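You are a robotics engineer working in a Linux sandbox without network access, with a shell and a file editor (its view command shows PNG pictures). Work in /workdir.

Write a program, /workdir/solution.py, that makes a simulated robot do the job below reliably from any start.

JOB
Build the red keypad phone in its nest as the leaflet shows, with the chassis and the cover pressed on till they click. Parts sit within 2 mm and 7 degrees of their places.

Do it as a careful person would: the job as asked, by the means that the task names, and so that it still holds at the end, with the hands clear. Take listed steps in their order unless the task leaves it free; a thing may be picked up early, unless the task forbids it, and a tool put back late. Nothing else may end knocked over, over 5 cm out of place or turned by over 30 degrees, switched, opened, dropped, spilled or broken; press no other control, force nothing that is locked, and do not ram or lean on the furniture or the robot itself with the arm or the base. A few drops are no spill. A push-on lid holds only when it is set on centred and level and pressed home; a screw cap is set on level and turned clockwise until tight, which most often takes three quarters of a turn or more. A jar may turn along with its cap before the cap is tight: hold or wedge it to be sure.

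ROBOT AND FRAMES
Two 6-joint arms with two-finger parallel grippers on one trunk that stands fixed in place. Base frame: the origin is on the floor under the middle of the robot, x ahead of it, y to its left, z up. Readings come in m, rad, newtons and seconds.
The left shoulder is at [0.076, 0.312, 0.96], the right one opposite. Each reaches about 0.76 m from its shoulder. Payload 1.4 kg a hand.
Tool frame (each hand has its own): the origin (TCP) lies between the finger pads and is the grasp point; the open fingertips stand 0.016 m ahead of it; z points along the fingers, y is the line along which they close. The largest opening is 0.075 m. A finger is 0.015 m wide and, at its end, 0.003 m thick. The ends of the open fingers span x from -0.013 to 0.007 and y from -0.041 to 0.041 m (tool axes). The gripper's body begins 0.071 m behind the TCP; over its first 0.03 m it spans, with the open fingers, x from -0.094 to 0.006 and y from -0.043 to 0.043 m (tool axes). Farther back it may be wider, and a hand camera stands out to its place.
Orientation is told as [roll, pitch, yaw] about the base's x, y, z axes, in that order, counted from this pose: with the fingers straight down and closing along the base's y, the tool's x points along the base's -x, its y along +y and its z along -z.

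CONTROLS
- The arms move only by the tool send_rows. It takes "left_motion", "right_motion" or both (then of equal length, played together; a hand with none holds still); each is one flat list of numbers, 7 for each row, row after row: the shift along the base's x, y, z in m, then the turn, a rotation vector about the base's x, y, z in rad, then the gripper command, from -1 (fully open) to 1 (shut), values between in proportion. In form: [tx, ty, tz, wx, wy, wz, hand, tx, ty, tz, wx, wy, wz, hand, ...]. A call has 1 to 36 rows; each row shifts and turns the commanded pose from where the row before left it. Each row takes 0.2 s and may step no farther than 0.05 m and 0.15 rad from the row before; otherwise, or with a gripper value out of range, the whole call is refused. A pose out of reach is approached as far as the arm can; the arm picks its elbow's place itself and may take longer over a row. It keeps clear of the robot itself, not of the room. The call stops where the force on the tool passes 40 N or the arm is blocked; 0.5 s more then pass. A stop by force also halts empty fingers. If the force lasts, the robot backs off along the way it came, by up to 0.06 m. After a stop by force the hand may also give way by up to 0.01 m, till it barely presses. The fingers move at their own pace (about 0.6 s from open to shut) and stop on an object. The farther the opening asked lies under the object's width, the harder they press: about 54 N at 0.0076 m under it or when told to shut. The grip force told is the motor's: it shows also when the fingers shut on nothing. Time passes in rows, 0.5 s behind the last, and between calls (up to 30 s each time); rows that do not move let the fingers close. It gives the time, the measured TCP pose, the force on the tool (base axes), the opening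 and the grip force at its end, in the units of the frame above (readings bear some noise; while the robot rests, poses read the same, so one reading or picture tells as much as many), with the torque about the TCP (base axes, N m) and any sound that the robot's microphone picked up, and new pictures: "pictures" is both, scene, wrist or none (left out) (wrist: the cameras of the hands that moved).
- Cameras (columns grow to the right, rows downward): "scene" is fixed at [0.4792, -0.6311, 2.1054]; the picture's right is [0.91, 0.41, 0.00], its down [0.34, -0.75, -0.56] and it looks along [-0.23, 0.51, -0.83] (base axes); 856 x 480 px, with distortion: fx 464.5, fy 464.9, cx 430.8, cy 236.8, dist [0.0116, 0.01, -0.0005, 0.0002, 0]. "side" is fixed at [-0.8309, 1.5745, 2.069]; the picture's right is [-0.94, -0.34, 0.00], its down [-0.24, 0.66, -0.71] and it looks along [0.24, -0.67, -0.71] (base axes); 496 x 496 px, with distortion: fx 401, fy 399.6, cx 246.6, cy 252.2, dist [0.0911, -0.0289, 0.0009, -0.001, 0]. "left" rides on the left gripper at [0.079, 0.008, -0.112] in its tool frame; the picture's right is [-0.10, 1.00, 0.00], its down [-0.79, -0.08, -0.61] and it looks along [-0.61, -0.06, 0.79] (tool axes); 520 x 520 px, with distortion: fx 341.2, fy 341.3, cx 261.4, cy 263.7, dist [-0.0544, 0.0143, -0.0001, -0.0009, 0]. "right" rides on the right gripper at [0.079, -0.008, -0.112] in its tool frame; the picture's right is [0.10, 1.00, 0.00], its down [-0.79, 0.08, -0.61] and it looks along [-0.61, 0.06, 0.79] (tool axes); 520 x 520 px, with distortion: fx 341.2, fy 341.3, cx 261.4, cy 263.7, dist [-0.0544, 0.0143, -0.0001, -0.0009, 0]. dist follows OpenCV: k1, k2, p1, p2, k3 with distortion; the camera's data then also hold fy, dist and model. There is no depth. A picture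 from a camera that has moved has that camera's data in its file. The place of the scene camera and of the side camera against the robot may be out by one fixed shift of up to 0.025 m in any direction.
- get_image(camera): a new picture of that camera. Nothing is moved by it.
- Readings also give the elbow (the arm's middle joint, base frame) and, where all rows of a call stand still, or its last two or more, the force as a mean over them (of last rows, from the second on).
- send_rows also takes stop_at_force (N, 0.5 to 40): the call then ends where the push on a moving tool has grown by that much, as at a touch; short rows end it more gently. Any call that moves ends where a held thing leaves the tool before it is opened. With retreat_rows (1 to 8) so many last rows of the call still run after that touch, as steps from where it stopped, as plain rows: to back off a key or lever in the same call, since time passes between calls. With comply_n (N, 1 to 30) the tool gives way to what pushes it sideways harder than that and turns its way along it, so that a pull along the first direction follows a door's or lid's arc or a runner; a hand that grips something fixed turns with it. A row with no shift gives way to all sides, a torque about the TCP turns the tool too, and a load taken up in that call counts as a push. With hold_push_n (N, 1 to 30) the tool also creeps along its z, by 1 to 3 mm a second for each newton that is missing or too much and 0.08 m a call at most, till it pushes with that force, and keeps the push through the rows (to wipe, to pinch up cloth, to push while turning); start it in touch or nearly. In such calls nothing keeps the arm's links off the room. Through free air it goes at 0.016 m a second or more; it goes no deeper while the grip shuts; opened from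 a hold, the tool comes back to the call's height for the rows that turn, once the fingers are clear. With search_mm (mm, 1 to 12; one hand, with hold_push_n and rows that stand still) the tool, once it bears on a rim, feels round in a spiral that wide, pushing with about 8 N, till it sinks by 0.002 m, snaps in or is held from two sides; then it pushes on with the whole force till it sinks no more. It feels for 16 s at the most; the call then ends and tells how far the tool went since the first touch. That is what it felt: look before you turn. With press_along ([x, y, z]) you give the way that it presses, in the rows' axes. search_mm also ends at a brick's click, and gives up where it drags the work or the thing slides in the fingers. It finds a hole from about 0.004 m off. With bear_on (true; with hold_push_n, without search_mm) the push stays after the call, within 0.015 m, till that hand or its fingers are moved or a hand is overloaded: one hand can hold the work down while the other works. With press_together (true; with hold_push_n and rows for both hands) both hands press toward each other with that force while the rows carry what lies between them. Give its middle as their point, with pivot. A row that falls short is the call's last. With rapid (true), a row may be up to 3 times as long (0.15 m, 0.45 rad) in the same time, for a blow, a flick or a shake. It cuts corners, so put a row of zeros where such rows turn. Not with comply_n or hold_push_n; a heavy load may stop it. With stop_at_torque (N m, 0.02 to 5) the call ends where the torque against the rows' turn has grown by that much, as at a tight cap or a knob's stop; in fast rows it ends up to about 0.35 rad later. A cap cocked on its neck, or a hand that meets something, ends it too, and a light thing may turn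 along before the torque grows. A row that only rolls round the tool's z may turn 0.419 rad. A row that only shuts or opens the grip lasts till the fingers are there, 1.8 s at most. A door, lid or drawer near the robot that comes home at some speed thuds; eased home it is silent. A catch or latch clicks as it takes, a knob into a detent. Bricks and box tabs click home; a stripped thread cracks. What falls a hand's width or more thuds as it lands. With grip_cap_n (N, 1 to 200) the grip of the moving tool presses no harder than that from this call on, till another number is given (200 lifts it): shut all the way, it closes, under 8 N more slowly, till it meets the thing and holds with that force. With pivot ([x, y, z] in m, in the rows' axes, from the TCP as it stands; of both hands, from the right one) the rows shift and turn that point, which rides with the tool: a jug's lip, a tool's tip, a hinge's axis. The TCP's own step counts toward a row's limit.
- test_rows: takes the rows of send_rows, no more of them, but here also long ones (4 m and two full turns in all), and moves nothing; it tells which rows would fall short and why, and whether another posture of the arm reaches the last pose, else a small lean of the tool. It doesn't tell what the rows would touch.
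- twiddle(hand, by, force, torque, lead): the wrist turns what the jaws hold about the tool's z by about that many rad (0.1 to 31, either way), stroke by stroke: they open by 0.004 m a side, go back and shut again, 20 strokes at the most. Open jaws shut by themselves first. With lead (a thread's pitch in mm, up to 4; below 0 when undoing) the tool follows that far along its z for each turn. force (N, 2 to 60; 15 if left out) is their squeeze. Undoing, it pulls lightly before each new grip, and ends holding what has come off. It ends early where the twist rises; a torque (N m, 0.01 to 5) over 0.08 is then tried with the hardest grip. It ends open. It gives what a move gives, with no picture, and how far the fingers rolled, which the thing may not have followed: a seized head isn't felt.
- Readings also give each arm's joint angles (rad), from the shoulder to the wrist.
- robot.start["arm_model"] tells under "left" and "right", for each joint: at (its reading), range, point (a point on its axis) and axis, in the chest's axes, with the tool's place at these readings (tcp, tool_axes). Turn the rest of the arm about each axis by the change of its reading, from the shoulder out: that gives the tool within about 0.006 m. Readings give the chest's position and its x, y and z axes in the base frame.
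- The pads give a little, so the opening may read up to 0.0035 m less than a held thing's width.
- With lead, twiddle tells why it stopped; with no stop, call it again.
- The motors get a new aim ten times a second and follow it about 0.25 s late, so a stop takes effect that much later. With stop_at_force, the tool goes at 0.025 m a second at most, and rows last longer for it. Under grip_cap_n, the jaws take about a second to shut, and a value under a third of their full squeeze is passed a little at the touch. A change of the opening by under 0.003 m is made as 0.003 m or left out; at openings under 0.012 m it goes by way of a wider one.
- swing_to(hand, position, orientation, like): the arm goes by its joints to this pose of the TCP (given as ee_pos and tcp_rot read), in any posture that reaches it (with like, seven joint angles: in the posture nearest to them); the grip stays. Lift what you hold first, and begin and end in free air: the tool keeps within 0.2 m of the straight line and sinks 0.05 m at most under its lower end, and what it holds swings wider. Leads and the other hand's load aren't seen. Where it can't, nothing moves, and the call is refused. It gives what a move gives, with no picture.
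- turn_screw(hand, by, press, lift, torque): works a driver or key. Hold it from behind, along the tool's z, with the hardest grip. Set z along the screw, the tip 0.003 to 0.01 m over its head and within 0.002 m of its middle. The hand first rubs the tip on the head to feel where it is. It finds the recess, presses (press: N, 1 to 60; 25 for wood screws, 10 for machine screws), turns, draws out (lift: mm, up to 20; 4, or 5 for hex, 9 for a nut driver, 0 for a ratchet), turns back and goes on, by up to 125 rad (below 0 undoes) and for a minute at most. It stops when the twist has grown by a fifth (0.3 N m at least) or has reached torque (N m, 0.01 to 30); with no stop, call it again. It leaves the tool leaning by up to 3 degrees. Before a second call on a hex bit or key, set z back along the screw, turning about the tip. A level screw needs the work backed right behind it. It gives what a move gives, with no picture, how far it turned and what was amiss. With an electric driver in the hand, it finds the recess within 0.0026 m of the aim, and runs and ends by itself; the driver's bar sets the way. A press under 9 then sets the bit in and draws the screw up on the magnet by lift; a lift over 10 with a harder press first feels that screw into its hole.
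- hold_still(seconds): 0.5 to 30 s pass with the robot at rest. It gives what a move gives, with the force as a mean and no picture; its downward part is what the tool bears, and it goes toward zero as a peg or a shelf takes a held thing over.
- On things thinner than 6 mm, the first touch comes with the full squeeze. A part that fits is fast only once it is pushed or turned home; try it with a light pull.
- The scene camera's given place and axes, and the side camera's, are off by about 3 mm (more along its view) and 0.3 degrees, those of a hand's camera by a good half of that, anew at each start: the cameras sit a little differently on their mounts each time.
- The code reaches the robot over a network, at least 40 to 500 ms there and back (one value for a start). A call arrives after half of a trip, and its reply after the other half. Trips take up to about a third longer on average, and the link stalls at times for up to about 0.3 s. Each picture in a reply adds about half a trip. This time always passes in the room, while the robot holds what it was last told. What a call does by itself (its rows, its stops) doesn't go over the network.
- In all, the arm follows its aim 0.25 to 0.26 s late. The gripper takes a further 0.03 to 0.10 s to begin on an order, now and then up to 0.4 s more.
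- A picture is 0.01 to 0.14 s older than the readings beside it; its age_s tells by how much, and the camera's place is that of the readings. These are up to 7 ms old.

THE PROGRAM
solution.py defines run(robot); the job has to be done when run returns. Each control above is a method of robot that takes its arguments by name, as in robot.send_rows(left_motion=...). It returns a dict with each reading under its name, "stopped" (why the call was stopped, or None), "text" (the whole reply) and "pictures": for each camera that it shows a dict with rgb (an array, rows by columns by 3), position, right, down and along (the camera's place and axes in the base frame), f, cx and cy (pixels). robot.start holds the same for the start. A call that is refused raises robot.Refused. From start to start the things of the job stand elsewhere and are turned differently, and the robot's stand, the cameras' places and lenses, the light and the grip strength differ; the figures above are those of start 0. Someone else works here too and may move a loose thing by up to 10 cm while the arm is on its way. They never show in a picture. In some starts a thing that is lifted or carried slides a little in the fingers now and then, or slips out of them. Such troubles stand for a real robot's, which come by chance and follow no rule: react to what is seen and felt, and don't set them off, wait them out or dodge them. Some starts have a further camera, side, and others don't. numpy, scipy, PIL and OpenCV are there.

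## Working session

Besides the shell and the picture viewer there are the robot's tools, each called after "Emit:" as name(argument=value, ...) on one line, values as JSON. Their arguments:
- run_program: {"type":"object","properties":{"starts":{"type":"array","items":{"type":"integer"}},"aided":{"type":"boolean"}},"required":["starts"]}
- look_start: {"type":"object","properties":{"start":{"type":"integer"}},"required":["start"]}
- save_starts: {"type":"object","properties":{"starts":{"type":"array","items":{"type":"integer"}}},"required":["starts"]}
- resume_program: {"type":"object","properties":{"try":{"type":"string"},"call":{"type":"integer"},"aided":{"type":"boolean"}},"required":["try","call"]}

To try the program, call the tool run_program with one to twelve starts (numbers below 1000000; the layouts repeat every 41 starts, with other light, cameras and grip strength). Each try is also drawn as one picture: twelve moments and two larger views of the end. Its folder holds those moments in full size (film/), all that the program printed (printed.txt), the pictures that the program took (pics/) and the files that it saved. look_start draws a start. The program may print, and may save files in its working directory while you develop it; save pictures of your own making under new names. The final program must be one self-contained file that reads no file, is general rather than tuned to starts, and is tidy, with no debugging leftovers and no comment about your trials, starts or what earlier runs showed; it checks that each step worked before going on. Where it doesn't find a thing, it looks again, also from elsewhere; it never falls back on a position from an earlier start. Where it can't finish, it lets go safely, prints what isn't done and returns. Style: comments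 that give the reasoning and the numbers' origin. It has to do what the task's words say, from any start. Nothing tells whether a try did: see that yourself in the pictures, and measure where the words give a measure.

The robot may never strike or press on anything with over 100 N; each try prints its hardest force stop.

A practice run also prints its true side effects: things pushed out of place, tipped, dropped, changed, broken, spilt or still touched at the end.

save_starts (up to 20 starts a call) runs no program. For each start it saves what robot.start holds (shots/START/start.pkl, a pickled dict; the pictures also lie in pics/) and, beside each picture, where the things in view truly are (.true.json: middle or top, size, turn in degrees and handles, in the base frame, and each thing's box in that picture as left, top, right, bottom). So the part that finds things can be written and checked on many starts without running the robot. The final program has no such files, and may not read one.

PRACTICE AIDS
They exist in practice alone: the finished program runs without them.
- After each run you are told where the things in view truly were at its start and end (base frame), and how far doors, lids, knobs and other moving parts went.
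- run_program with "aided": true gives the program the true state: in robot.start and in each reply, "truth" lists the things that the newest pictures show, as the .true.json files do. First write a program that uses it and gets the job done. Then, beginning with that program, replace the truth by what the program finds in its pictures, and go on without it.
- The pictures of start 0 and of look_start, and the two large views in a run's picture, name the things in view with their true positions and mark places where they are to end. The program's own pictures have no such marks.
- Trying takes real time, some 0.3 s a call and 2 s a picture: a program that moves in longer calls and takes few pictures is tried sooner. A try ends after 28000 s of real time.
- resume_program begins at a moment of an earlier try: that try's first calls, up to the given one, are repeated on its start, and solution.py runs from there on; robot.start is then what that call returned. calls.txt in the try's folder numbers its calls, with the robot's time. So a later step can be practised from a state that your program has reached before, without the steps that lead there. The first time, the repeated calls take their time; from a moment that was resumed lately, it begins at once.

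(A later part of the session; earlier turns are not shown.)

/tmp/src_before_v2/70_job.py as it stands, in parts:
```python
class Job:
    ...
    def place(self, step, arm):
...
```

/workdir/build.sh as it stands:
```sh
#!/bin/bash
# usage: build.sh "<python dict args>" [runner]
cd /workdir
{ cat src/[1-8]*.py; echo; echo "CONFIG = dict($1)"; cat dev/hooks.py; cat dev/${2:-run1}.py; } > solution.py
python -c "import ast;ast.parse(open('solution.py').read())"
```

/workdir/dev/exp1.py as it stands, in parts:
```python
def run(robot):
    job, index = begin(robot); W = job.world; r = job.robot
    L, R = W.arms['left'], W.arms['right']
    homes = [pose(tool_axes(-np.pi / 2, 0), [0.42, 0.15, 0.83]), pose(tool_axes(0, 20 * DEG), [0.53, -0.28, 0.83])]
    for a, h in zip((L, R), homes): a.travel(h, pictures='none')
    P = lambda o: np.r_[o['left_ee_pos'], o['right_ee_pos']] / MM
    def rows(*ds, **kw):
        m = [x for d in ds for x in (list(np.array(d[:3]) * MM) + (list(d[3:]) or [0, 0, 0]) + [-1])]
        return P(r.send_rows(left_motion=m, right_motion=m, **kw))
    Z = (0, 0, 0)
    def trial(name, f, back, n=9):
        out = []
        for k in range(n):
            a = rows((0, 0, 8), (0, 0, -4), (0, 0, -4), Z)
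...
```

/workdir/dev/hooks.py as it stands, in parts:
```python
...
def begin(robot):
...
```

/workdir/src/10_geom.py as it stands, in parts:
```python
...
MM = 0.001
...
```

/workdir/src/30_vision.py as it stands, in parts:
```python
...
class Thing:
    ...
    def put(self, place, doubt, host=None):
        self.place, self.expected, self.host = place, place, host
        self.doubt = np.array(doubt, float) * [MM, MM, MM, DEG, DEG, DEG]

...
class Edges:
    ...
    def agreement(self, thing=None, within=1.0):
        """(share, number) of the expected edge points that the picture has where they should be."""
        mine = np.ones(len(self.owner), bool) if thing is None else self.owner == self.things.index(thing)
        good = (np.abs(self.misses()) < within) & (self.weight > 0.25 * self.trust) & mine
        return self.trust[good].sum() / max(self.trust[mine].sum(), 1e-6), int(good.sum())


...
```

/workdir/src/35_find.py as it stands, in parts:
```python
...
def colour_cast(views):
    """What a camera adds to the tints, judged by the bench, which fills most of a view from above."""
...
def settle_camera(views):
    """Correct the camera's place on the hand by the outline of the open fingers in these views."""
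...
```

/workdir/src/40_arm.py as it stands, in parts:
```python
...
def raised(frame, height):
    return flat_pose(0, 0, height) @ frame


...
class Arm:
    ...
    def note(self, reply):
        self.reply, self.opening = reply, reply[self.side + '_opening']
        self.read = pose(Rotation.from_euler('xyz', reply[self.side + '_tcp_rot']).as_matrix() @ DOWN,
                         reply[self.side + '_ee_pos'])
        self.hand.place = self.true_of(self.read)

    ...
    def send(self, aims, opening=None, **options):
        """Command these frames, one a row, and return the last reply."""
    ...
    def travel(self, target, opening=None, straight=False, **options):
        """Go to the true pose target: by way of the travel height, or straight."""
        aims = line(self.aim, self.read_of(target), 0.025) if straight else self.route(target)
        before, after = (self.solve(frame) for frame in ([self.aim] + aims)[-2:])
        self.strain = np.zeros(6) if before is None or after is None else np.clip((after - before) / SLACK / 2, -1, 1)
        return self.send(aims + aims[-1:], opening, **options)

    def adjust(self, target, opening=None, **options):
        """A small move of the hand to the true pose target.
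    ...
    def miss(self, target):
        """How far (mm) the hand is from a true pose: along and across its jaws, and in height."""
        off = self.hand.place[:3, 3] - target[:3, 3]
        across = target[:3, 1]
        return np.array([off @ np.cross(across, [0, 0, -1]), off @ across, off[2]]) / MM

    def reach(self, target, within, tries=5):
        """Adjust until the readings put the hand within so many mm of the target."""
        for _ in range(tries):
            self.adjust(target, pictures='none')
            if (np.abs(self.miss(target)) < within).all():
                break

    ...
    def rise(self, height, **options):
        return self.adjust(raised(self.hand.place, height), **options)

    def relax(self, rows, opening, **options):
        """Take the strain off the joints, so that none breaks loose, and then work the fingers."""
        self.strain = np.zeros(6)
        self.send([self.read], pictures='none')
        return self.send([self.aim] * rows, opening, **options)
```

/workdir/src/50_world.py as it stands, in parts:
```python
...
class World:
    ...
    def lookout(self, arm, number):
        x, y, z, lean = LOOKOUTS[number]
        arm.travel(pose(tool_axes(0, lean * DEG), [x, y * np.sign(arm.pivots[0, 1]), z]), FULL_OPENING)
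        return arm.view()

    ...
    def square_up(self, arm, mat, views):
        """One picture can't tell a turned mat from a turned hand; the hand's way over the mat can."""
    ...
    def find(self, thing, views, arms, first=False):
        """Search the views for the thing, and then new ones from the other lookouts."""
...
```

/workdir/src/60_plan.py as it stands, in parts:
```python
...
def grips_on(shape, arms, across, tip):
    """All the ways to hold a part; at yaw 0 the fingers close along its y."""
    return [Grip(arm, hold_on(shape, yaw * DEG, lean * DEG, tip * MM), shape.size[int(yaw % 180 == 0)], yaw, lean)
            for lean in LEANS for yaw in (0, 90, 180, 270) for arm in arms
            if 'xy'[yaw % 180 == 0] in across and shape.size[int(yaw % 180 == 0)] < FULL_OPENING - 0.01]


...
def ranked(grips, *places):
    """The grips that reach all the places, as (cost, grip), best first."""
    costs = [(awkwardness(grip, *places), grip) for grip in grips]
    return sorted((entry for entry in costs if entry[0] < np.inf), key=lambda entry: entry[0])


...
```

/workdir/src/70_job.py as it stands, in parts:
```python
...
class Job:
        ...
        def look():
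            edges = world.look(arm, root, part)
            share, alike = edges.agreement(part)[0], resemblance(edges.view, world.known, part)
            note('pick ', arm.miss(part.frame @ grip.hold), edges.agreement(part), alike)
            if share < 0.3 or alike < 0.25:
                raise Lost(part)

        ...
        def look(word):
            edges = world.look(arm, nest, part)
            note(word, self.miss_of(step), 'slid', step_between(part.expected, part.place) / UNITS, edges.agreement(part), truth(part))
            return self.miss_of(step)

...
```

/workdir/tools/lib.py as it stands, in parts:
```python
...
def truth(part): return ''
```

```bash
cd /workdir && cat src/30_vision.py; ls runs | tail -30; ls tools; cat tools/lg.sh; cat tools/looks.py tools/lib.py
```

```text
# ------------------------------------------------------------------ seeing

SURE = (0, 0, 0, 0, 0, 0)


def tints(rgb):
    """Colours as log ratios of red and blue to green, which shade leaves alone, and log brightness."""
    logs = np.log(np.asarray(rgb, np.float32) + 12)
    return np.stack([logs[..., 0] - logs[..., 1], logs[..., 2] - logs[..., 1], logs.mean(-1)], -1)


def hues(rgb):
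    """Tints with the brightness played down: a shadow can reverse its step at an edge, but not the hue's."""
    return tints(rgb) * np.float32([1, 1, 0.4])


class Thing:
    """A rigid thing: its shape, and its place in the frame of its host.

    The host is what carries it (a mat, the nest, the chassis, a hand), or None for what lies
    on the bench. Pictures may move the place away from the expected one as far as the doubt
    allows: the standard deviations of three shifts (mm) and three turns (degrees), in its own axes.
    """

    def __init__(self, name, shape, place, doubt=SURE, host=None):
        self.name, self.shape = name, shape
        self.put(place, doubt, host)

    def put(self, place, doubt, host=None):
        self.place, self.expected, self.host = place, place, host
        self.doubt = np.array(doubt, float) * [MM, MM, MM, DEG, DEG, DEG]

    def chain(self):
        return [self] + (self.host.chain() if self.host else [])

    @property
    def frame(self):
        return self.host.frame @ self.place if self.host else self.place


class View:
    """One picture of a hand's camera; the camera is a Thing riding on the hand."""

    def __init__(self, picture, camera, opening):
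        self.camera, self.opening, self.cast = camera, opening, np.zeros(3)
        self.rgb = picture['rgb']
        self.size = np.array(self.rgb.shape[1::-1])
        self.focal = np.array([picture['f'], picture.get('fy', picture['f'])])
        self.centre = np.array([picture['cx'], picture['cy']])
        self.dist = np.array(picture.get('dist', np.zeros(5)), float)
        self.smooth = cv2.GaussianBlur(self.rgb.astype(np.float32), (0, 0), 0.6)
        self.free = self.free_of_hand()
        # How much darker a pixel is than its surroundings, scaled to compare with the step at an edge.
        light = np.log(self.smooth.mean(2) + 12)
        self.darkness = 250 * (cv2.GaussianBlur(light, (0, 0), 2.5) - cv2.GaussianBlur(light, (0, 0), 0.9))

    def pin(self, thing):
        """Keep this view where it is against a thing, whatever the hand does next."""
        self.camera = Thing('eye', None, inverse(thing.frame) @ self.camera.frame, SURE, thing)
        return self

    def pixels(self, points):
        """Where points, given in the camera's axes, show in the picture."""
        depth = np.maximum(points[..., 2], 1e-3)
        x, y = np.clip(points[..., 0] / depth, -2, 2), np.clip(points[..., 1] / depth, -2, 2)
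        k1, k2, p1, p2, k3 = self.dist
        r2 = x * x + y * y
        gain = 1 + r2 * (k1 + r2 * (k2 + r2 * k3))
        bent = np.stack([x * gain + 2 * p1 * x * y + p2 * (r2 + 2 * x * x),
                         y * gain + p1 * (r2 + 2 * y * y) + 2 * p2 * x * y], -1)
        return bent * self.focal + self.centre

    def project(self, points):
        return self.pixels(apply(inverse(self.camera.frame), points))

    def free_of_hand(self, margin=3):
        """Mask of the pixels that neither fingers nor gripper body hide."""
        hidden = np.zeros(self.rgb.shape[:2], np.uint8)
        for side in (-1, 1):
            for piece in FINGER_PIECES:
                corners = finger_points(piece, side, self.opening)
                outline = self.pixels(apply(inverse(self.camera.place), corners))
                cv2.fillConvexPoly(hidden, cv2.convexHull(np.round(outline).astype(np.int32)), 1)
        hidden[int(self.centre[1] + BODY_BELOW * self.focal[1]):] = 1
        hidden[[0, -1]] = hidden[:, [0, -1]] = 1
        return cv2.dilate(hidden, np.ones((2 * margin + 1,) * 2, np.uint8)) == 0

    def shows(self, pixels):
        index = np.clip(np.round(pixels), 0, self.size - 1).astype(int)
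        return self.free[index[..., 1], index[..., 0]]

    def colours(self, pixels):
        grid = pixels.astype(np.float32)
        return cv2.remap(self.smooth, grid[..., 0], grid[..., 1], cv2.INTER_CUBIC,
                         borderMode=cv2.BORDER_REPLICATE)


def cast(things, origin, rays):
    """Trace rays through the things' blocks: (length, colour, thing index) of the first hits."""
    length = np.where(rays[:, 2] < 0, (BENCH_Z - origin[2]) / np.minimum(rays[:, 2], -1e-6), 1e3)
    colour = np.tile(np.array(BENCH, float), (len(rays), 1))
    owner = np.full(len(rays), -1)
    for number, thing in enumerate(things):
        shape, back = thing.shape, inverse(thing.frame)
        start = apply(back, origin)
        local = rays @ back[:3, :3].T
        rate = 1 / np.where(np.abs(local) < 1e-9, 1e-9, local)
        a, b = (shape.low.min(0) - start) * rate, (shape.high.max(0) - start) * rate
        near = np.nonzero(np.minimum(a, b).max(1) <= np.maximum(a, b).min(1))[0]
        if not len(near):
            continue
        low, high, middle, straight, radius, wall = (values[:len(shape.colour)] for values in (
            shape.low, shape.high, shape.middle, shape.straight, shape.radius, shape.wall))
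        a, b = (low - start) * rate[near, None], (high - start) * rate[near, None]
        entries = np.minimum(a, b)
        entry, leave = entries.max(2), np.maximum(a, b).min(2)
        on_top = entries[..., 2] == entry
        # How far inside the rounded outline the ray is, on entering and on leaving a block.
        inside = []
        for way in (entry, leave):
            beyond = np.abs(start[:2] + way[..., None] * local[near, None, :2] - middle) - straight
            outside = np.maximum(beyond, 0)
            inside.append(radius - np.hypot(outside[..., 0], outside[..., 1]) - np.minimum(beyond.max(2), 0))
        hits = (entry <= leave) & (entry > 0) & (np.maximum(*inside) > -1e-7)
        hollow = inside[0] > wall
        on_top = np.where(hollow, inside[1] > 1e-6, on_top)
        entry = np.where(hits, np.where(hollow, leave, entry), np.inf)
        block, rows = entry.argmin(1), np.arange(len(near))
        first = entry[rows, block] < length[near]
        rows, block, near = rows[first], block[first], near[first]
        length[near], owner[near] = entry[rows, block], number
        colour[near] = shape.colour[block] * np.where(on_top[rows, block], 1, SIDE_SHADE)[:, None]
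    return length, colour, owner


class Edges:
    """The points of the things' edges that a view should show, with the colour step at each."""

    def __init__(self, view, things, tracked=None):
        self.view, self.things = view, things
        camera = view.camera.frame
        found = []
        for number, thing in enumerate(things):
            if tracked is not None and thing not in tracked:
                continue
            shape, to_camera = thing.shape, inverse(camera) @ thing.frame
            points = apply(to_camera, shape.points)
            pixels = view.pixels(points)
            along = view.pixels(apply(to_camera, shape.points + shape.along * shape.spacing[:, None])) - pixels
            spacing = np.linalg.norm(along, axis=1) + 1e-9
            # About one point in 3.5 px: closer ones would only repeat each other.
            keep = (points[:, 2] > 0.03) & view.shows(pixels) & (shape.lot < spacing / (3.5 if shape.size[0] > 0.03 else 1.5))
            normal = along[keep, ::-1] / spacing[keep, None] * [-1, 1]
            found.append((np.full(keep.sum(), number), np.nonzero(keep)[0], points[keep], normal, shape.lines[keep]))
        owner, index, points, normal, lines = (np.concatenate(column) for column in zip(*found))
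        across = np.array([-2.2, -0.7, 0.7, 2.2])
        rays = np.repeat((points / points[:, 2:])[:, None], 4, 1)
        rays[..., :2] += normal[:, None] * across[:, None] / view.focal
        depth, colour, hit = cast(things, camera[:3, 3], rays.reshape(-1, 3) @ camera[:3, :3].T)
        depth, colour, hit = depth.reshape(-1, 4), colour.reshape(-1, 4, 3), hit.reshape(-1, 4)
        steps = np.diff(hues(colour), axis=1)
        # The three steps' strengths, in brightness or in hue, on the scale of the colour values.
        sizes = np.maximum(np.linalg.norm(np.diff(colour, axis=1), axis=2), 300 * np.linalg.norm(steps[..., :2], axis=2))
        strength, beside = sizes[:, 1], sizes[:, [0, 2]].max(1)
        seen = (hit[:, 1:3] == owner[:, None]).any(1) & (depth[:, 1:3].min(1) > points[:, 2] - 1.5 * MM)
        # A second edge right beside this one would pull it off its place.
        keep = seen & np.where(lines, sizes.max(1) < 45, (strength > 45) & (beside < 0.6 * strength))
        strength[lines] = 120
        self.owner, self.index, self.normal = owner[keep], index[keep], normal[keep]
        self.lines = lines[keep]
        self.step = steps[keep, 1] / (np.linalg.norm(steps[keep, 1], axis=1, keepdims=True) + 1e-9)
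        self.trust = np.minimum(strength[keep] / 120, 1) / (1 + 3 * beside[keep] / strength[keep])
        self.local = np.zeros((len(self.owner), 3))
        for number in np.unique(self.owner):
            mine = self.owner == number
            self.local[mine] = things[number].shape.points[self.index[mine]]
            self.trust[mine] *= things[number].shape.trust[self.index[mine]]

    def in_camera(self):
        points, back = np.zeros_like(self.local), inverse(self.view.camera.frame)
        for number in np.unique(self.owner):
            mine = self.owner == number
            points[mine] = apply(back @ self.things[number].frame, self.local[mine])
        return points

    def search(self, reach):
        """Find each edge in the picture, up to reach pixels to either side."""
        pixels = self.view.pixels(self.in_camera())
        across = np.arange(-reach - 1, reach + 1.01, 0.5)
        line = pixels[:, None] + self.normal[:, None] * across[:, None]
        sideways = (self.normal[:, ::-1] * [1, -1])[:, None]
        profile = sum(self.view.colours(line + sideways * shift) for shift in (-1, 0, 1)) / 3
        size = np.linalg.norm(profile[:, 2:] - profile[:, :-2], axis=2)
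        hue = hues(np.maximum(profile, 0))
        slope = cv2.blur(hue[:, 2:] - hue[:, :-2], (3, 1))
        match = (slope * self.step[:, None]).sum(2) / (np.linalg.norm(slope, axis=2) + 1e-6)
        score = size * np.clip(0.3 + match, 0, 1)
        if self.lines.any():
            grid = line[self.lines, 1:-1].astype(np.float32)
            score[self.lines] = cv2.remap(self.view.darkness, grid[..., 0], grid[..., 1], cv2.INTER_CUBIC).clip(0)
        middle = score[:, 1:-1]
        peaks = (middle >= score[:, :-2]) & (middle > score[:, 2:]) & self.view.shows(line[:, 2:-2])
        ranked = np.sqrt(middle) * peaks * np.exp(-0.5 * (across[2:-2] / reach) ** 2)
        best, rows = ranked.argmax(1) + 1, np.arange(len(pixels))
        before, peak, after = score[rows, best - 1], score[rows, best], score[rows, best + 1]
        fine = np.clip(0.25 * (before - after) / np.minimum(before - 2 * peak + after, -1e-6), -0.5, 0.5)
        self.found = pixels + self.normal * (across[best + 1] + fine)[:, None]
        self.weight = self.trust * (ranked.max(1) > 0) * np.clip((peak - 4) / 16, 0, 1)

    def misses(self):
        return ((self.view.pixels(self.in_camera()) - self.found) * self.normal).sum(1)

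    def slopes(self, free):
        """How each miss changes with a step of each of the free things."""
        camera, points = self.view.camera, self.in_camera()
        push = np.c_[self.normal * self.view.focal, np.zeros(len(points))] / points[:, 2:]
        push[:, 2] = -(push[:, :2] * points[:, :2]).sum(1) / points[:, 2]
        columns = []
        for thing in free:
            moved = np.array([thing in other.chain() for other in self.things], float)[self.owner]
            moved -= thing in camera.chain()
            to_thing = inverse(thing.frame) @ camera.frame
            local_push = push @ to_thing[:3, :3].T * moved[:, None]
            columns += [local_push, np.cross(apply(to_thing, points), local_push)]
        return np.hstack(columns)

    def agreement(self, thing=None, within=1.0):
        """(share, number) of the expected edge points that the picture has where they should be."""
        mine = np.ones(len(self.owner), bool) if thing is None else self.owner == self.things.index(thing)
        good = (np.abs(self.misses()) < within) & (self.weight > 0.25 * self.trust) & mine
        return self.trust[good].sum() / max(self.trust[mine].sum(), 1e-6), int(good.sum())


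def fit_views(views, things, free, reaches, tracked=None, blur=1.0):
    """Move the free things, within their doubt, till the edges lie on those of the pictures.

    Neighbouring points err together, so each counts as if it were good to blur pixels only.
    """
    firmness = np.concatenate([1 / np.maximum(thing.doubt, 1e-7) ** 2 for thing in free])
    for number, reach in enumerate(reaches):
        if number == 0 or reaches[number - 1] > 3:
            found = [edges for edges in (Edges(view, things, tracked) for view in views) if len(edges.owner) >= 8]
        if not found:
            break
        for edges in found:
            edges.search(reach)
        for scale in (reach / 2, reach / 3, reach / 4):
            misses, slopes, weight = (np.concatenate(column) for column in zip(
                *[(edges.misses(), edges.slopes(free), edges.weight) for edges in found]))
            weight = weight / (1 + (misses / scale) ** 2) ** 2 / (blur * max(1, reach / 3)) ** 2
            off = np.concatenate([step_between(thing.expected, thing.place) for thing in free])
            normal = slopes.T @ (slopes * weight[:, None]) + np.diag(firmness)
            steps = -np.linalg.solve(normal, slopes.T @ (weight * misses) + firmness * off)
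            for thing, step in zip(free, steps.reshape(-1, 6)):
                thing.place = nudged(thing.place, step)
    return found


def fit(view, things, free, reaches, tracked=None):
    """The same for one picture: its edges, or None if it should show too few."""
    found = fit_views([view], things, free, reaches, tracked)
    return found[0] if found else None


def likeness(edges, points, pick, blur):
    """How well the picture bears out the picked edge points, for each set of places in the camera's axes."""
    view = edges.view
    blurred = cv2.GaussianBlur(hues(view.smooth), (0, 0), blur)
    slope = np.dstack([cv2.Sobel(blurred, -1, 1, 0), cv2.Sobel(blurred, -1, 0, 1)]) / 8
    slope *= view.free[..., None] / (np.linalg.norm(slope, axis=2, keepdims=True) + 0.035 / blur)
    dark = cv2.GaussianBlur(view.darkness.clip(0), (0, 0), 0.7 * blur)
    slope = np.dstack([slope, view.free * dark / (dark + 10)])
    wanted = np.c_[(edges.normal[pick, :, None] * edges.step[pick, None]).reshape(-1, 6), edges.lines[pick]]
    wanted = wanted.astype(np.float32)
    scores = []
    for batch in np.array_split(points, 1 + len(points) // 500):
        index = np.clip(np.round(view.pixels(batch)), 0, view.size - 1).astype(int)
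        scores.append(np.maximum(np.einsum('tpc,pc->tp', slope[index[..., 1], index[..., 0]], wanted), 0).mean(1))
    return np.concatenate(scores)


def strongest(edges, count):
    """A spread of the most trusted edge points."""
    return np.argsort(-edges.trust * (1 + np.cos(np.arange(len(edges.trust)) * 2.4)))[:count]


def camera_turns(view, things, span, tracked=None, count=3):
    """The turns of the camera, up to span about each axis, that best lay the edges on the picture."""
    edges = Edges(view, things, tracked)
    if len(edges.owner) < 8:
        return []
    pick = strongest(edges, 220)
    # 0.8 degrees are 5 px, the width of the blurred edges; a roll moves them half as far.
    tilts, rolls = (np.arange(-round(span / step), round(span / step) + 1) * step
                    for step in (0.8 * DEG, 1.6 * DEG))
    turns = np.stack(np.meshgrid(tilts, tilts, rolls), -1).reshape(-1, 3)
    scores = likeness(edges, edges.in_camera()[pick].astype(np.float32) @ turn(turns).astype(np.float32), pick, 2.5)
    best = []
    while len(best) < count and scores.max() > 0:
        best.append(turns[scores.argmax()])
        scores[np.linalg.norm((turns - best[-1]) * [1, 1, 0.5], axis=1) < 1.7 * DEG] = 0
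    return best


def slide_to_fit(views, things, part):
    """Try the part at all shifts and turns in its own plane, up to three times its doubt, and keep the best."""
    # Steps of about a pixel at the part's rim.
    pace = np.array([0.4 * MM, 0.4 * MM, 0.8 * MM / np.hypot(*part.shape.size[:2])])
    doubt = np.maximum(part.doubt[[0, 1, 5]], pace / 3)
    counts = np.minimum(np.round(3 * doubt / pace), [12, 12, 6])
    steps = np.stack(np.meshgrid(*[np.arange(-count, count + 1) for count in counts]), -1).reshape(-1, 3) * pace
    scores = np.full(len(steps), 1e-9)
    for view in views:
        edges = Edges(view, things, [part])
        if len(edges.owner) >= 4:
            pick = strongest(edges, 120)
            moved = edges.local[pick] @ turn(steps[:, 2:] * [0, 0, -1]) + (steps * [1, 1, 0])[:, None]
            scores += likeness(edges, apply(inverse(view.camera.frame) @ part.frame, moved).astype(np.float32), pick, 0.7)
    x, y, yaw = steps[(scores * (1 - 0.01 * ((steps / doubt) ** 2).sum(1))).argmax()]
    part.place = part.place @ flat_pose(x, y, 0, yaw)
009_start2
009_start3
009_start33
009_start5
009_start6
009_start7
009_start8
009_start9
010_start7
011_start4
012_start4
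013_start5
014_start3
015_start4
016_start45
017_start45
017_start7
018_start4
018_start5
019_start4
020_start4
021_start45
021_start46
021_start7
022_start45
023_start45
024_start45
025_start45
026_start45
027_start45
a1.py
a2.py
a3.py
a4.py
a5.py
a6.py
a7.py
agree.py
b1.py
b2.py
b3.py
ba.pkl
ba.py
boot.py
c1.pkl
c1.py
c2.py
c3.py
c4.py
c5.py
c6.py
c7.py
c8.py
crops.py
d1.py
d2.py
d3.py
dev.py
e1.py
e2.py
explib.py
fing.pkl
fing.py
k1.py
k2.pkl
k2.py
k3.py
k4.py
k5.py
k6.py
k7.py
kin.py
lg.sh
lib.py
looks.py
m1.py
m2.py
m3.py
plot.py
r2.py
r3.py
r4.py
r5.py
refine.py
t1.py
t2.py
t3.py
v1.py
#!/bin/bash
# lg.sh RUN [from-step [to-step]]: compact log
f=$(ls -d /workdir/runs/$1*|head -1)/log.txt
sed -n "/=== step ${2:-0} /,/=== step ${3:-99} /p" $f | sed -E 's/ +/ /g; s/\[ /[/g; s/^\[([0-9]+)\|([0-9]+)\|[0-9]+\]/\1|\2/; s/-0\.0\b/0/g; s/([ [(])0\.0\b/\10/g; s/([ [(-])0\./\1./g' | cut -c1-${W:-170}
import lib; from lib import *
# usage: looks.py run n1 n2 ... [-c halfsize] [-s scale] [-r] raw
a=sys.argv[1:]; run=glob.glob(f'/workdir/runs/{a[0]}*')[0]; half=130; sc=2; raw='-r' in a; cols=3
if '-c' in a: i=a.index('-c'); half=int(a[i+1]); del a[i:i+2]
if '-s' in a: i=a.index('-s'); sc=int(a[i+1]); del a[i:i+2]
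if '-n' in a: i=a.index('-n'); cols=int(a[i+1]); del a[i:i+2]
ims=[]
for n in [x for x in a[1:] if x!='-r']:
    L=pickle.load(open(f'{run}/looks/{int(n):03d}.pkl','rb')); rgb=cv2.imdecode(L['pic']['rgb'],1)
    im=cv2.resize(rgb[...,::-1],None,fx=sc,fy=sc,interpolation=cv2.INTER_CUBIC).copy(); e=L['edges']
    if e and not raw:
        for p,b,w,t in zip(e['u'],e['r'],e['w'],e['t']):
            c=(0,255,0) if abs(b)<1 and w>.25*t else ((255,0,255) if w>.25*t else (255,255,0))
            cv2.circle(im,tuple((((p+.5)*sc-.5)*8).astype(int)),4+sc*2,c,-1,cv2.LINE_AA,3)
    if half<260:
        cx,cy=260,max(half,235); im=im[(cy-half)*sc:(cy+half)*sc,(cx-half)*sc:(cx+half)*sc]
    im=np.ascontiguousarray(im[::-1,::-1]); cv2.putText(im,n,(5,20),0,.7,(0,255,255),2); ims.append(im)
sheet('p.png',ims,min(cols,len(ims)))
import pickle,sys,glob,json,time; sys.path.insert(0,'/workdir/tools')
for f in sorted(glob.glob('/workdir/src/[1-8]*.py')): exec(compile(open(f).read(),f,'exec'))
np.set_printoptions(precision=2,suppress=True,linewidth=200)
def note(*a): pass
def record(*a): pass
def truths(s):
    T={}
    for f in glob.glob(f'/workdir/shots/{s%41}/pics/*.true.json'):
        for t in json.load(open(f))['things']: T[t['name']]=t
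    return T
def draw(v,e,sc=2,crop=None):
    im=cv2.resize(v.rgb[...,::-1],None,fx=sc,fy=sc,interpolation=cv2.INTER_CUBIC)
    if e is not None:
        u=v.pixels(e.in_camera()); r=e.misses()
        for a,b,w,t in zip(u,r,e.weight,e.trust):
            c=(0,255,0) if abs(b)<1 and w>.25*t else ((255,0,255) if w>.25*t else (255,255,0))
            cv2.circle(im,tuple((((a+.5)*sc-.5)*8).astype(int)),4+sc*2,c,-1,cv2.LINE_AA,3)
    if crop: im=im[crop[1]*sc:crop[3]*sc,crop[0]*sc:crop[2]*sc]
    return np.ascontiguousarray(im[::-1,::-1])
def sheet(name,ims,n):
    ims=list(ims)
    while len(ims)%n: ims.append(ims[0]*0)
    cv2.imwrite('/workdir/view/'+name,np.vstack([np.hstack(ims[i:i+n]) for i in range(0,len(ims),n)]))
def replies(run):
    out=[]
    with open(glob.glob(f'/workdir/runs/{run}*')[0]+'/replies.pkl','rb') as f:
        while True:
            try: out.append(pickle.load(f))
            except EOFError: return out
class Fake:
    def __init__(s,st): s.start=st
def fresh(run): return World(Fake(pickle.load(open(glob.glob(f'/workdir/runs/{run}*')[0]+'/start.pkl','rb'))))
_h={}; exec(open('/workdir/dev/hooks.py').read().replace('np.set_printoptions','#'),{**globals()},_h); load_state=_h['load_state']
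def look_at(run,n,W=None):
    W=W or fresh(run); L=pickle.load(open(glob.glob(f'/workdir/runs/{run}*')[0]+f'/looks/{n:03d}.pkl','rb')); load_state(W,L['state'])
    arm=W.arms[L['side']]; pic=dict(L['pic']); pic['rgb']=cv2.imdecode(pic['rgb'],1)
    v=View(pic,arm.camera,L['opening']); v.cast=arm.cast; v.read=L['read']
    return W,arm,v,L
def truth(part): return ''
```

```bash
cd /workdir && tools/lg.sh 027 12 | head -40; tools/lg.sh 021_start45 12 13 | head -30; ls runs/027*/looks | head -30; python tools/looks.py 021_start45 150 151 152 153 -c 70 -s 5 -n 2
```

```text
337|148 === step 12 test card
338|148 grip right 90 0 direct
339|149 pick [-1.7 6.4 31.2] (.97 142) .98
340|150 pick [2.5 -3.2 1.2] (.96 147) 1.00
346|151 pick [-1.5 -.8 1.3] (.96 149) 1.00
351|152 pick [-.6 -.8 -.7] (.95 148) 1.00
353|153 weak look right mat (.47 71)
353|153 held [-6.8 -.9 -1.0 0 0 -.9] (.14 13) opening -15.20 38.80
361|154 pick [3.6 -.3 1.0] (.47 72) .19
361|154 TROUBLE the test card is not where it was T[447 -283 3 y128 t90]
363|156 weak look test card None
364|158 weak look test card None
365|160 weak look test card None
366|162 weak look test card None
367|164 weak look test card None
368|166 weak look test card None
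369|168 weak look test card None
371|170 weak look test card None
373|172 weak look test card None
375|174 weak look test card None
377|176 weak look test card None
379|178 weak look test card None
381|180 weak look test card None
383|182 weak look test card None
384|183 weak look right mat None
384|184 weak look test card None
337|148 === step 12 test card
337|148 grip right x 0 direct
343|151 pick test card 3 miss [-.2 -1.2 -.5] (.95 146)
345|152 in hand [.1 .7 -.8 -.1 0 -1.6] (.60 40) opening -1.10 5.10
346|153 over miss [-4.9 -.5 23.9 -1.0 2.3 -1.3] slid [0 -.1 0 -.9 1.3 -1.3] F [-.7 .1 2.2] lag [.1 -2.3 -3.1] (.75 50) tip -1.04
351|154 hover miss [-.3 -.4 3.5 1.1 -.6 .2] slid [0 -.1 0 .3 .7 -1.2] F [-.6 1.2 1.0] lag [2.5 -1.4 -.8] (.83 50) tip -1.04
352|155 down miss [-1.0 1.0 3.3 1.3 .7 .1] slid [0 -.2 0 1.0 1.4 -1.6] F [2.1 3.8 .4] lag [1.8 -2.5 -7.7] (.84 56) tip -1.04
353|156 slide miss [-1.0 .9 3.5 -.1 .1 0] slid [0 -.2 0 .8 1.2 -1.3] F [-1.1 -1.0 2.5] lag [1.3 -4.5 -8.6] (.75 50) tip -1.04
354|157 slide miss [-1.0 1.0 3.4 .1 .4 -.3] slid [0 -.2 0 1.0 1.4 -1.5] F [.4 0 2.7] lag [0 -4.1 -7.2] (.79 53) tip -1.04
359|158 hover miss [.5 1.0 3.3 .2 0 -.4] slid [0 -.2 0 .9 1.3 -1.9] F [4.8 3.5 1.6] lag [-1.4 -6.9 -8.3] (.80 54) tip -1.04
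362|159 hover miss [1.6 .7 3.1 -.3 .1 -1.2] slid [0 -.2 0 .8 1.6 -3.1] F [-1.1 -.2 1.7] lag [0 -2.1 -5.3] (.72 48) tip -1.04
367|160 hover miss [2.3 .8 3.0 -.1 -.9 2.6] slid [0 -.2 0 .9 .9 -.5] F [-.5 0 2.1] lag [.7 -.1 -5.8] (.78 53) tip -1.04
368|161 down miss [2.0 .4 2.7 -.3 -.2 -.1] slid [0 -.2 0 .7 .9 -.6] F [1.0 -.1 3.5] lag [1.8 2.0 -5.9] (.82 55) tip -1.04
369|162 slide miss [2.1 .4 2.6 -.2 -.2 0] slid [0 -.1 0 .7 .9 -.5] F [-2.9 -3.7 5.1] lag [-.6 3.5 -11.1] (.84 56) tip -1.04
370|163 slide miss [1.6 .4 2.8 .2 -.1 -1.1] slid [0 -.1 0 .9 1.0 -1.7] F [-1.5 -2.0 3.7] lag [-.9 5.1 -10.3] (.81 54) tip -1.04
375|164 hover miss [-4.4 -.8 3.4 -1.9 .2 .5] slid [.1 .1 0 -1.0 1.3 -1.0] F [.7 3.4 1.6] lag [1.7 -3.7 -3.6] (.79 52) tip -1.04
379|165 hover miss [-1.2 -.1 3.5 1.9 -.7 .6] slid [0 -.1 0 .8 .7 -.6] F [-3.8 -2.4 1.9] lag [2.2 -8.2 -7.4] (.71 49) tip -1.04
384|166 hover miss [1.9 2.1 3.8 .2 -.3 -.2] slid [0 -.1 0 1.0 .8 -.5] F [-2.4 -2.4 .1] lag [-1.7 0 -.9] (.76 51) tip -1.04
385|167 down miss [1.4 1.6 1.7 .2 .1 -1.5] slid [0 -.2 0 .9 1.3 -1.9] F [1.6 1.4 3.7] lag [-4.5 -.9 -7.5] (.76 51) tip -1.04
386|168 slide miss [1.5 1.8 1.9 -.1 0 .1] slid [0 -.1 0 1.1 1.3 -1.5] F [4.3 1.8 .9] lag [-5.3 .4 -7.8] (.81 54) tip -1.04
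387|169 slide miss [1.5 1.8 1.9 .2 -.7 .6] slid [0 -.1 0 1.1 1.0 -1.1] F [-.2 -2.0 2.4] lag [-6.2 1.4 -9.8] (.79 53) tip -1.04
390|170 left miss [-.3 .8 2.8 1.5 .4 .2] slid [-1.4 -3.5 -.4 1.5 1.1 -.4] F [-.7 0 -.5] lag [.3 1.6 5.2] (.96 108) tip -1.04
390|170 === step 13 small battery
149.pkl
150.pkl
151.pkl
152.pkl
153.pkl
154.pkl
155.pkl
156.pkl
157.pkl
158.pkl
159.pkl
160.pkl
161.pkl
162.pkl
163.pkl
164.pkl
165.pkl
166.pkl
167.pkl
168.pkl
169.pkl
170.pkl
171.pkl
172.pkl
173.pkl
174.pkl
175.pkl
176.pkl
177.pkl
178.pkl
```

View /workdir/view/p.png

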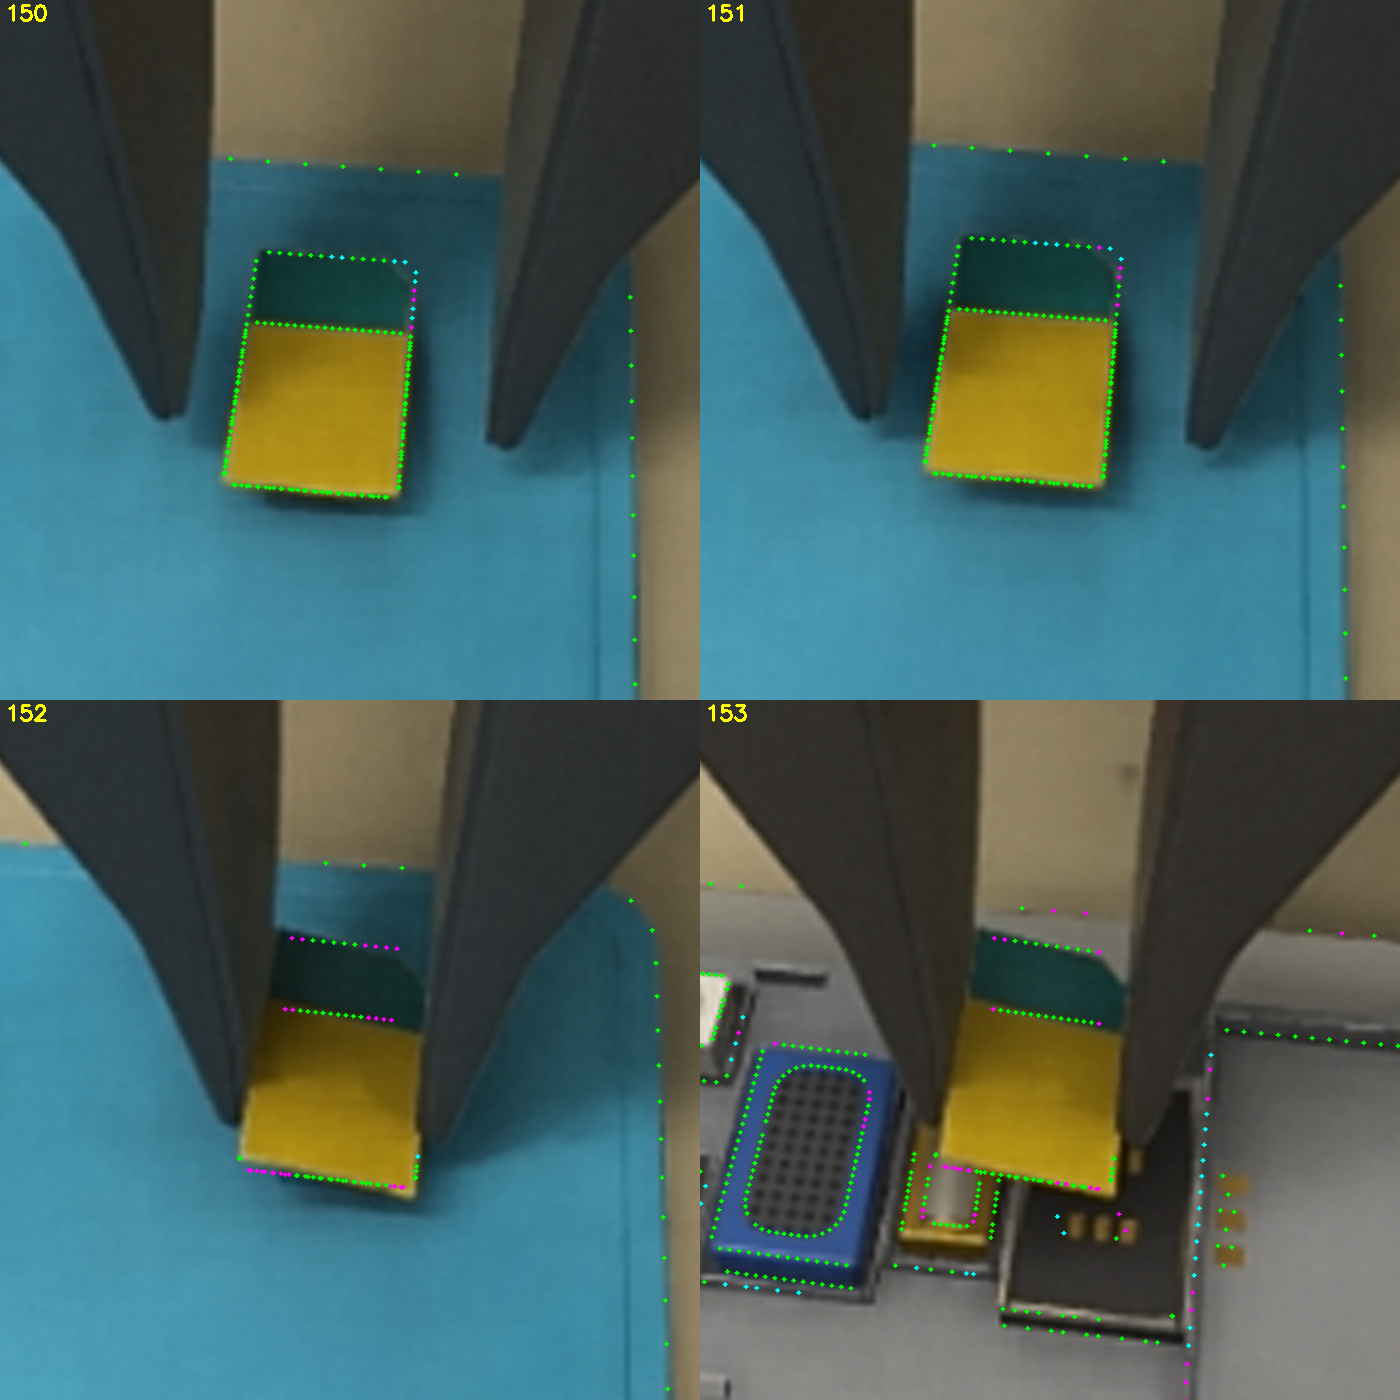

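```bash
cd /workdir && cat > dev/exp7.py <<'EOF'
def run(robot):
    job, index = begin(robot)
    world = job.world; arm = world.arms['right']; part = world['test card']; root = world['right mat']
    rng = np.random.default_rng(int(abs(robot.start['right_ee_pos'][0]) * 1e4) + int(robot.start['pictures']['right']['f'] * 10))
    try:
        mine = [world.lookout(arm, n) for n in range(3)]
        settle_camera(mine); arm.cast = colour_cast(mine)
        for v in mine: v.cast = arm.cast
        world.find(root, [(arm, v) for v in mine[:2]], [arm], first=True); world.square_up(arm, root, mine)
        for across in rng.permutation(['x', 'y']):
            first = True
            for tip in rng.permutation([-0.6, -1.3, -2.0, -3.0, -4.5]):
                grip = ranked(grips_on(part.shape, [arm], across, tip), part.frame)[0][1]
                opening = grip.width + 0.008
                if first:
                    if arm.hand.place[2, 3] < 0.79: arm.rise(0.02)
                    arm.travel(raised(part.frame @ grip.hold, 0.025), opening); world.look(arm, root, part)
                    arm.adjust(raised(part.frame @ grip.hold, 0.004)); world.look(arm, root, part); first = False
                for _ in range(3):
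                    arm.reach(part.frame @ grip.hold, (1.2, 1.0, 0.4), 5); world.look(arm, root, part)
                    if (np.abs(arm.miss(part.frame @ grip.hold)) < (1.6, 1.3, 0.5)).all(): break
                under = rng.choice([1.0, 1.5, 2.5])
                arm.relax(4, grip.width - under * MM)
                t1 = truth(part); o = arm.opening; F = arm.reply['right_grip_force']
                keep = part.place; e = world.look(arm, root, part); miss = arm.miss(part.frame @ grip.hold)
                arm.send([arm.aim] * 8); t2 = truth(part)
                note('RES', across, 'lean', grip.lean, 'tip %.1f' % (tip + miss[2]), 'side %.1f' % miss[1], 'under', under, 'open %.1f' % ((o - grip.width) / MM), 'F %.1f' % F, t1, t2, 'open %.1f' % ((arm.opening - grip.width) / MM))
                arm.relax(3, opening); part.put(keep, (1, 1, 0.05, 0.1, 0.1, 2), root); e = world.look(arm, root, part)
                part.put(part.place, (0.5, 0.5, 0.05, 0.1, 0.1, 1), root)
                if e.agreement(part)[0] < 0.5: note('gone', truth(part)); return
    except Exception: traceback.print_exc()
EOF
./build.sh "" exp7
```

```text
(no output)
```

Emit:
run_program(starts=[45,4,5,7], aided=true)

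```text
start 45: the program ran to its end; ended at 170 s after 131 calls; force stops 0; side effects: none; picture: runs/028_start45/film.png
truly, at the start (base frame, m): face shell middle [0.263, 0.246, 0.755], turned -92.0 degrees; earpiece middle [0.494, 0.28, 0.752], turned -92.0 degrees; display middle [0.428, 0.283, 0.752], turned -92.0 degrees; keypad middle [0.425, 0.199, 0.752], turned -92.0 degrees; microphone middle [0.491, 0.196, 0.752], turned -92.0 degrees; main board middle [0.349, 0.243, 0.751], turned -92.0 degrees; camera middle [0.441, -0.149, 0.753], turned -88.0 degrees; torch lamp middle [0.443, -0.193, 0.753], turned -88.0 degrees; loudspeaker middle [0.378, -0.276, 0.753], turned -88.0 degrees; vibration motor middle [0.445, -0.237, 0.753], turned -88.0 degrees; small battery middle [0.373, -0.162, 0.753], turned -88.0 degrees; aerial middle [0.376, -0.224, 0.753], turned -88.0 degrees; test card middle [0.446, -0.281, 0.75], turned -88.0 degrees; chassis middle [0.239, 0.016, 0.746], turned 28.0 degrees; battery cover middle [0.516, 0.047, 0.744], turned -91.0 degrees; blue parts mat middle [0.324, -0.22, 0.745], turned -88.0 degrees
truly, at the end (base frame, m): face shell middle [0.263, 0.246, 0.755], turned -92.0 degrees; earpiece middle [0.494, 0.28, 0.752], turned -92.0 degrees; display middle [0.428, 0.283, 0.752], turned -92.0 degrees; keypad middle [0.425, 0.199, 0.752], turned -92.0 degrees; microphone middle [0.491, 0.196, 0.752], turned -92.0 degrees; main board middle [0.349, 0.243, 0.751], turned -92.0 degrees; camera middle [0.44, -0.149, 0.753], turned -88.0 degrees; torch lamp middle [0.442, -0.193, 0.753], turned -88.0 degrees; loudspeaker middle [0.378, -0.275, 0.753], turned -88.0 degrees; vibration motor middle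 [0.444, -0.237, 0.753], turned -88.0 degrees; small battery middle [0.373, -0.162, 0.753], turned -88.0 degrees; aerial middle [0.375, -0.223, 0.753], turned -88.0 degrees; test card middle [0.448, -0.28, 0.75], turned -87.0 degrees; chassis middle [0.239, 0.016, 0.746], turned 28.0 degrees; battery cover middle [0.516, 0.047, 0.744], turned -91.0 degrees; blue parts mat middle [0.323, -0.22, 0.745], turned -88.0 degrees

start 4: the program ran to its end; ended at 52 s after 39 calls; force stops 0; side effects: kp sim is still touched; kp sim does not stay where it was left; picture: runs/028_start4/film.png
truly, at the start (base frame, m): face shell middle [0.263, 0.246, 0.755], turned -92.0 degrees; earpiece middle [0.494, 0.28, 0.752], turned -92.0 degrees; display middle [0.428, 0.283, 0.752], turned -92.0 degrees; keypad middle [0.425, 0.199, 0.752], turned -92.0 degrees; microphone middle [0.491, 0.196, 0.752], turned -92.0 degrees; main board middle [0.349, 0.243, 0.751], turned -92.0 degrees; camera middle [0.441, -0.149, 0.753], turned -88.0 degrees; torch lamp middle [0.443, -0.193, 0.753], turned -88.0 degrees; loudspeaker middle [0.378, -0.276, 0.753], turned -88.0 degrees; vibration motor middle [0.445, -0.237, 0.753], turned -88.0 degrees; small battery middle [0.373, -0.162, 0.753], turned -88.0 degrees; aerial middle [0.376, -0.224, 0.753], turned -88.0 degrees; test card middle [0.446, -0.281, 0.75], turned -88.0 degrees; chassis middle [0.239, 0.016, 0.746], turned 28.0 degrees; battery cover middle [0.516, 0.047, 0.744], turned -91.0 degrees; blue parts mat middle [0.324, -0.22, 0.745], turned -88.0 degrees
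truly, at the end (base frame, m): face shell middle [0.263, 0.246, 0.755], turned -92.0 degrees; earpiece middle [0.494, 0.28, 0.752], turned -92.0 degrees; display middle [0.428, 0.283, 0.752], turned -92.0 degrees; keypad middle [0.425, 0.199, 0.752], turned -92.0 degrees; main board middle [0.349, 0.243, 0.751], turned -92.0 degrees; camera middle [0.441, -0.149, 0.753], turned -88.0 degrees; torch lamp middle [0.443, -0.193, 0.753], turned -88.0 degrees; loudspeaker middle [0.378, -0.276, 0.753], turned -88.0 degrees; vibration motor middle [0.445, -0.237, 0.753], turned -88.0 degrees; small battery middle [0.374, -0.162, 0.753], turned -88.0 degrees; aerial middle [0.376, -0.224, 0.753], turned -88.0 degrees; test card middle [0.446, -0.275, 0.756], turned -88.0 degrees; chassis middle [0.239, 0.016, 0.746], turned 28.0 degrees; battery cover middle [0.516, 0.047, 0.744], turned -91.0 degrees; blue parts mat middle [0.324, -0.22, 0.745], turned -88.0 degrees; blue parts mat middle [0.371, 0.242, 0.745], turned -92.0 degrees

start 5: the program ran to its end; ended at 216 s after 130 calls; force stops 0; side effects: none; picture: runs/028_start5/film.png
truly, at the start (base frame, m): face shell middle [0.245, 0.265, 0.755], turned -110.0 degrees; earpiece middle [0.475, 0.224, 0.752], turned -110.0 degrees; display middle [0.413, 0.247, 0.752], turned -110.0 degrees; keypad middle [0.384, 0.168, 0.752], turned -110.0 degrees; microphone middle [0.446, 0.145, 0.752], turned -110.0 degrees; main board middle [0.325, 0.235, 0.751], turned -110.0 degrees; camera middle [0.484, -0.142, 0.753], turned -90.0 degrees; torch lamp middle [0.484, -0.186, 0.753], turned -90.0 degrees; loudspeaker middle [0.416, -0.266, 0.753], turned -90.0 degrees; vibration motor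 middle [0.484, -0.23, 0.753], turned -90.0 degrees; small battery middle [0.416, -0.152, 0.753], turned -90.0 degrees; aerial middle [0.416, -0.214, 0.753], turned -90.0 degrees; test card middle [0.484, -0.274, 0.75], turned -90.0 degrees; chassis middle [0.254, -0.054, 0.746], turned 22.0 degrees; battery cover middle [0.457, -0.353, 0.744], turned 160.0 degrees; blue parts mat middle [0.346, 0.227, 0.745], turned -110.0 degrees
truly, at the end (base frame, m): face shell middle [0.245, 0.265, 0.755], turned -110.0 degrees; earpiece middle [0.475, 0.224, 0.752], turned -110.0 degrees; display middle [0.413, 0.247, 0.752], turned -110.0 degrees; keypad middle [0.384, 0.168, 0.752], turned -110.0 degrees; microphone middle [0.446, 0.145, 0.752], turned -110.0 degrees; main board middle [0.325, 0.235, 0.751], turned -110.0 degrees; camera middle [0.484, -0.141, 0.753], turned -90.0 degrees; torch lamp middle [0.484, -0.185, 0.753], turned -90.0 degrees; loudspeaker middle [0.416, -0.265, 0.753], turned -90.0 degrees; vibration motor middle [0.484, -0.229, 0.753], turned -90.0 degrees; small battery middle [0.416, -0.151, 0.753], turned -90.0 degrees; aerial middle [0.416, -0.213, 0.753], turned -90.0 degrees; test card middle [0.481, -0.273, 0.75], turned -88.0 degrees; chassis middle [0.254, -0.054, 0.746], turned 22.0 degrees; battery cover middle [0.457, -0.353, 0.744], turned 160.0 degrees; blue parts mat middle [0.364, -0.207, 0.745], turned -90.0 degrees

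start 7: the program ran to its end; ended at 10 s after 3 calls; force stops 0; side effects: none; picture: runs/028_start7/film.png
truly, at the start (base frame, m): face shell middle [0.28, 0.222, 0.755], turned -78.0 degrees; earpiece middle [0.496, 0.313, 0.752], turned -78.0 degrees; display middle [0.431, 0.299, 0.752], turned -78.0 degrees; keypad middle [0.449, 0.217, 0.752], turned -78.0 degrees; main board middle [0.364, 0.241, 0.751], turned -78.0 degrees; camera middle [0.606, -0.177, 0.753], turned -98.0 degrees; torch lamp middle [0.6, -0.221, 0.753], turned -98.0 degrees; loudspeaker middle [0.521, -0.291, 0.753], turned -98.0 degrees; vibration motor middle [0.594, -0.264, 0.753], turned -98.0 degrees; small battery middle [0.537, -0.178, 0.753], turned -98.0 degrees; aerial middle [0.528, -0.239, 0.753], turned -98.0 degrees; test card middle [0.587, -0.308, 0.75], turned -98.0 degrees; chassis middle [0.296, -0.01, 0.746], turned -63.0 degrees; battery cover middle [0.403, -0.215, 0.747], turned -115.0 degrees; blue parts mat middle [0.385, 0.246, 0.745], turned -78.0 degrees; thumb nut middle [0.319, 0.444, 0.747], turned -90.0 degrees
truly, at the end (base frame, m): face shell middle [0.28, 0.222, 0.755], turned -78.0 degrees; earpiece middle [0.496, 0.313, 0.752], turned -78.0 degrees; display middle [0.431, 0.299, 0.752], turned -78.0 degrees; keypad middle [0.449, 0.217, 0.752], turned -78.0 degrees; main board middle [0.364, 0.241, 0.751], turned -78.0 degrees; camera middle [0.606, -0.177, 0.753], turned -98.0 degrees; torch lamp middle [0.6, -0.221, 0.753], turned -98.0 degrees; loudspeaker middle [0.521, -0.291, 0.753], turned -98.0 degrees; vibration motor middle [0.594, -0.264, 0.753], turned -98.0 degrees; small battery middle [0.537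, -0.178, 0.753], turned -98.0 degrees; aerial middle [0.528, -0.239, 0.753], turned -98.0 degrees; test card middle [0.587, -0.308, 0.75], turned -98.0 degrees; chassis middle [0.296, -0.01, 0.746], turned -63.0 degrees; battery cover middle [0.403, -0.215, 0.747], turned -115.0 degrees; blue parts mat middle [0.478, -0.226, 0.745], turned -98.0 degrees; blue parts mat middle [0.385, 0.246, 0.745], turned -78.0 degrees
Traceback (most recent call last):
  File "solution.py", line 1644, in run
    grip = ranked(grips_on(part.shape, [arm], across, tip), part.frame)[0][1]
           ~~~~~~~~~~~~~~~~~~~~~~~~~~~~~~~~~~~~~~~~~~~~~~~~~~~~~~~~~~~~^^^
IndexError: list index out of range
```

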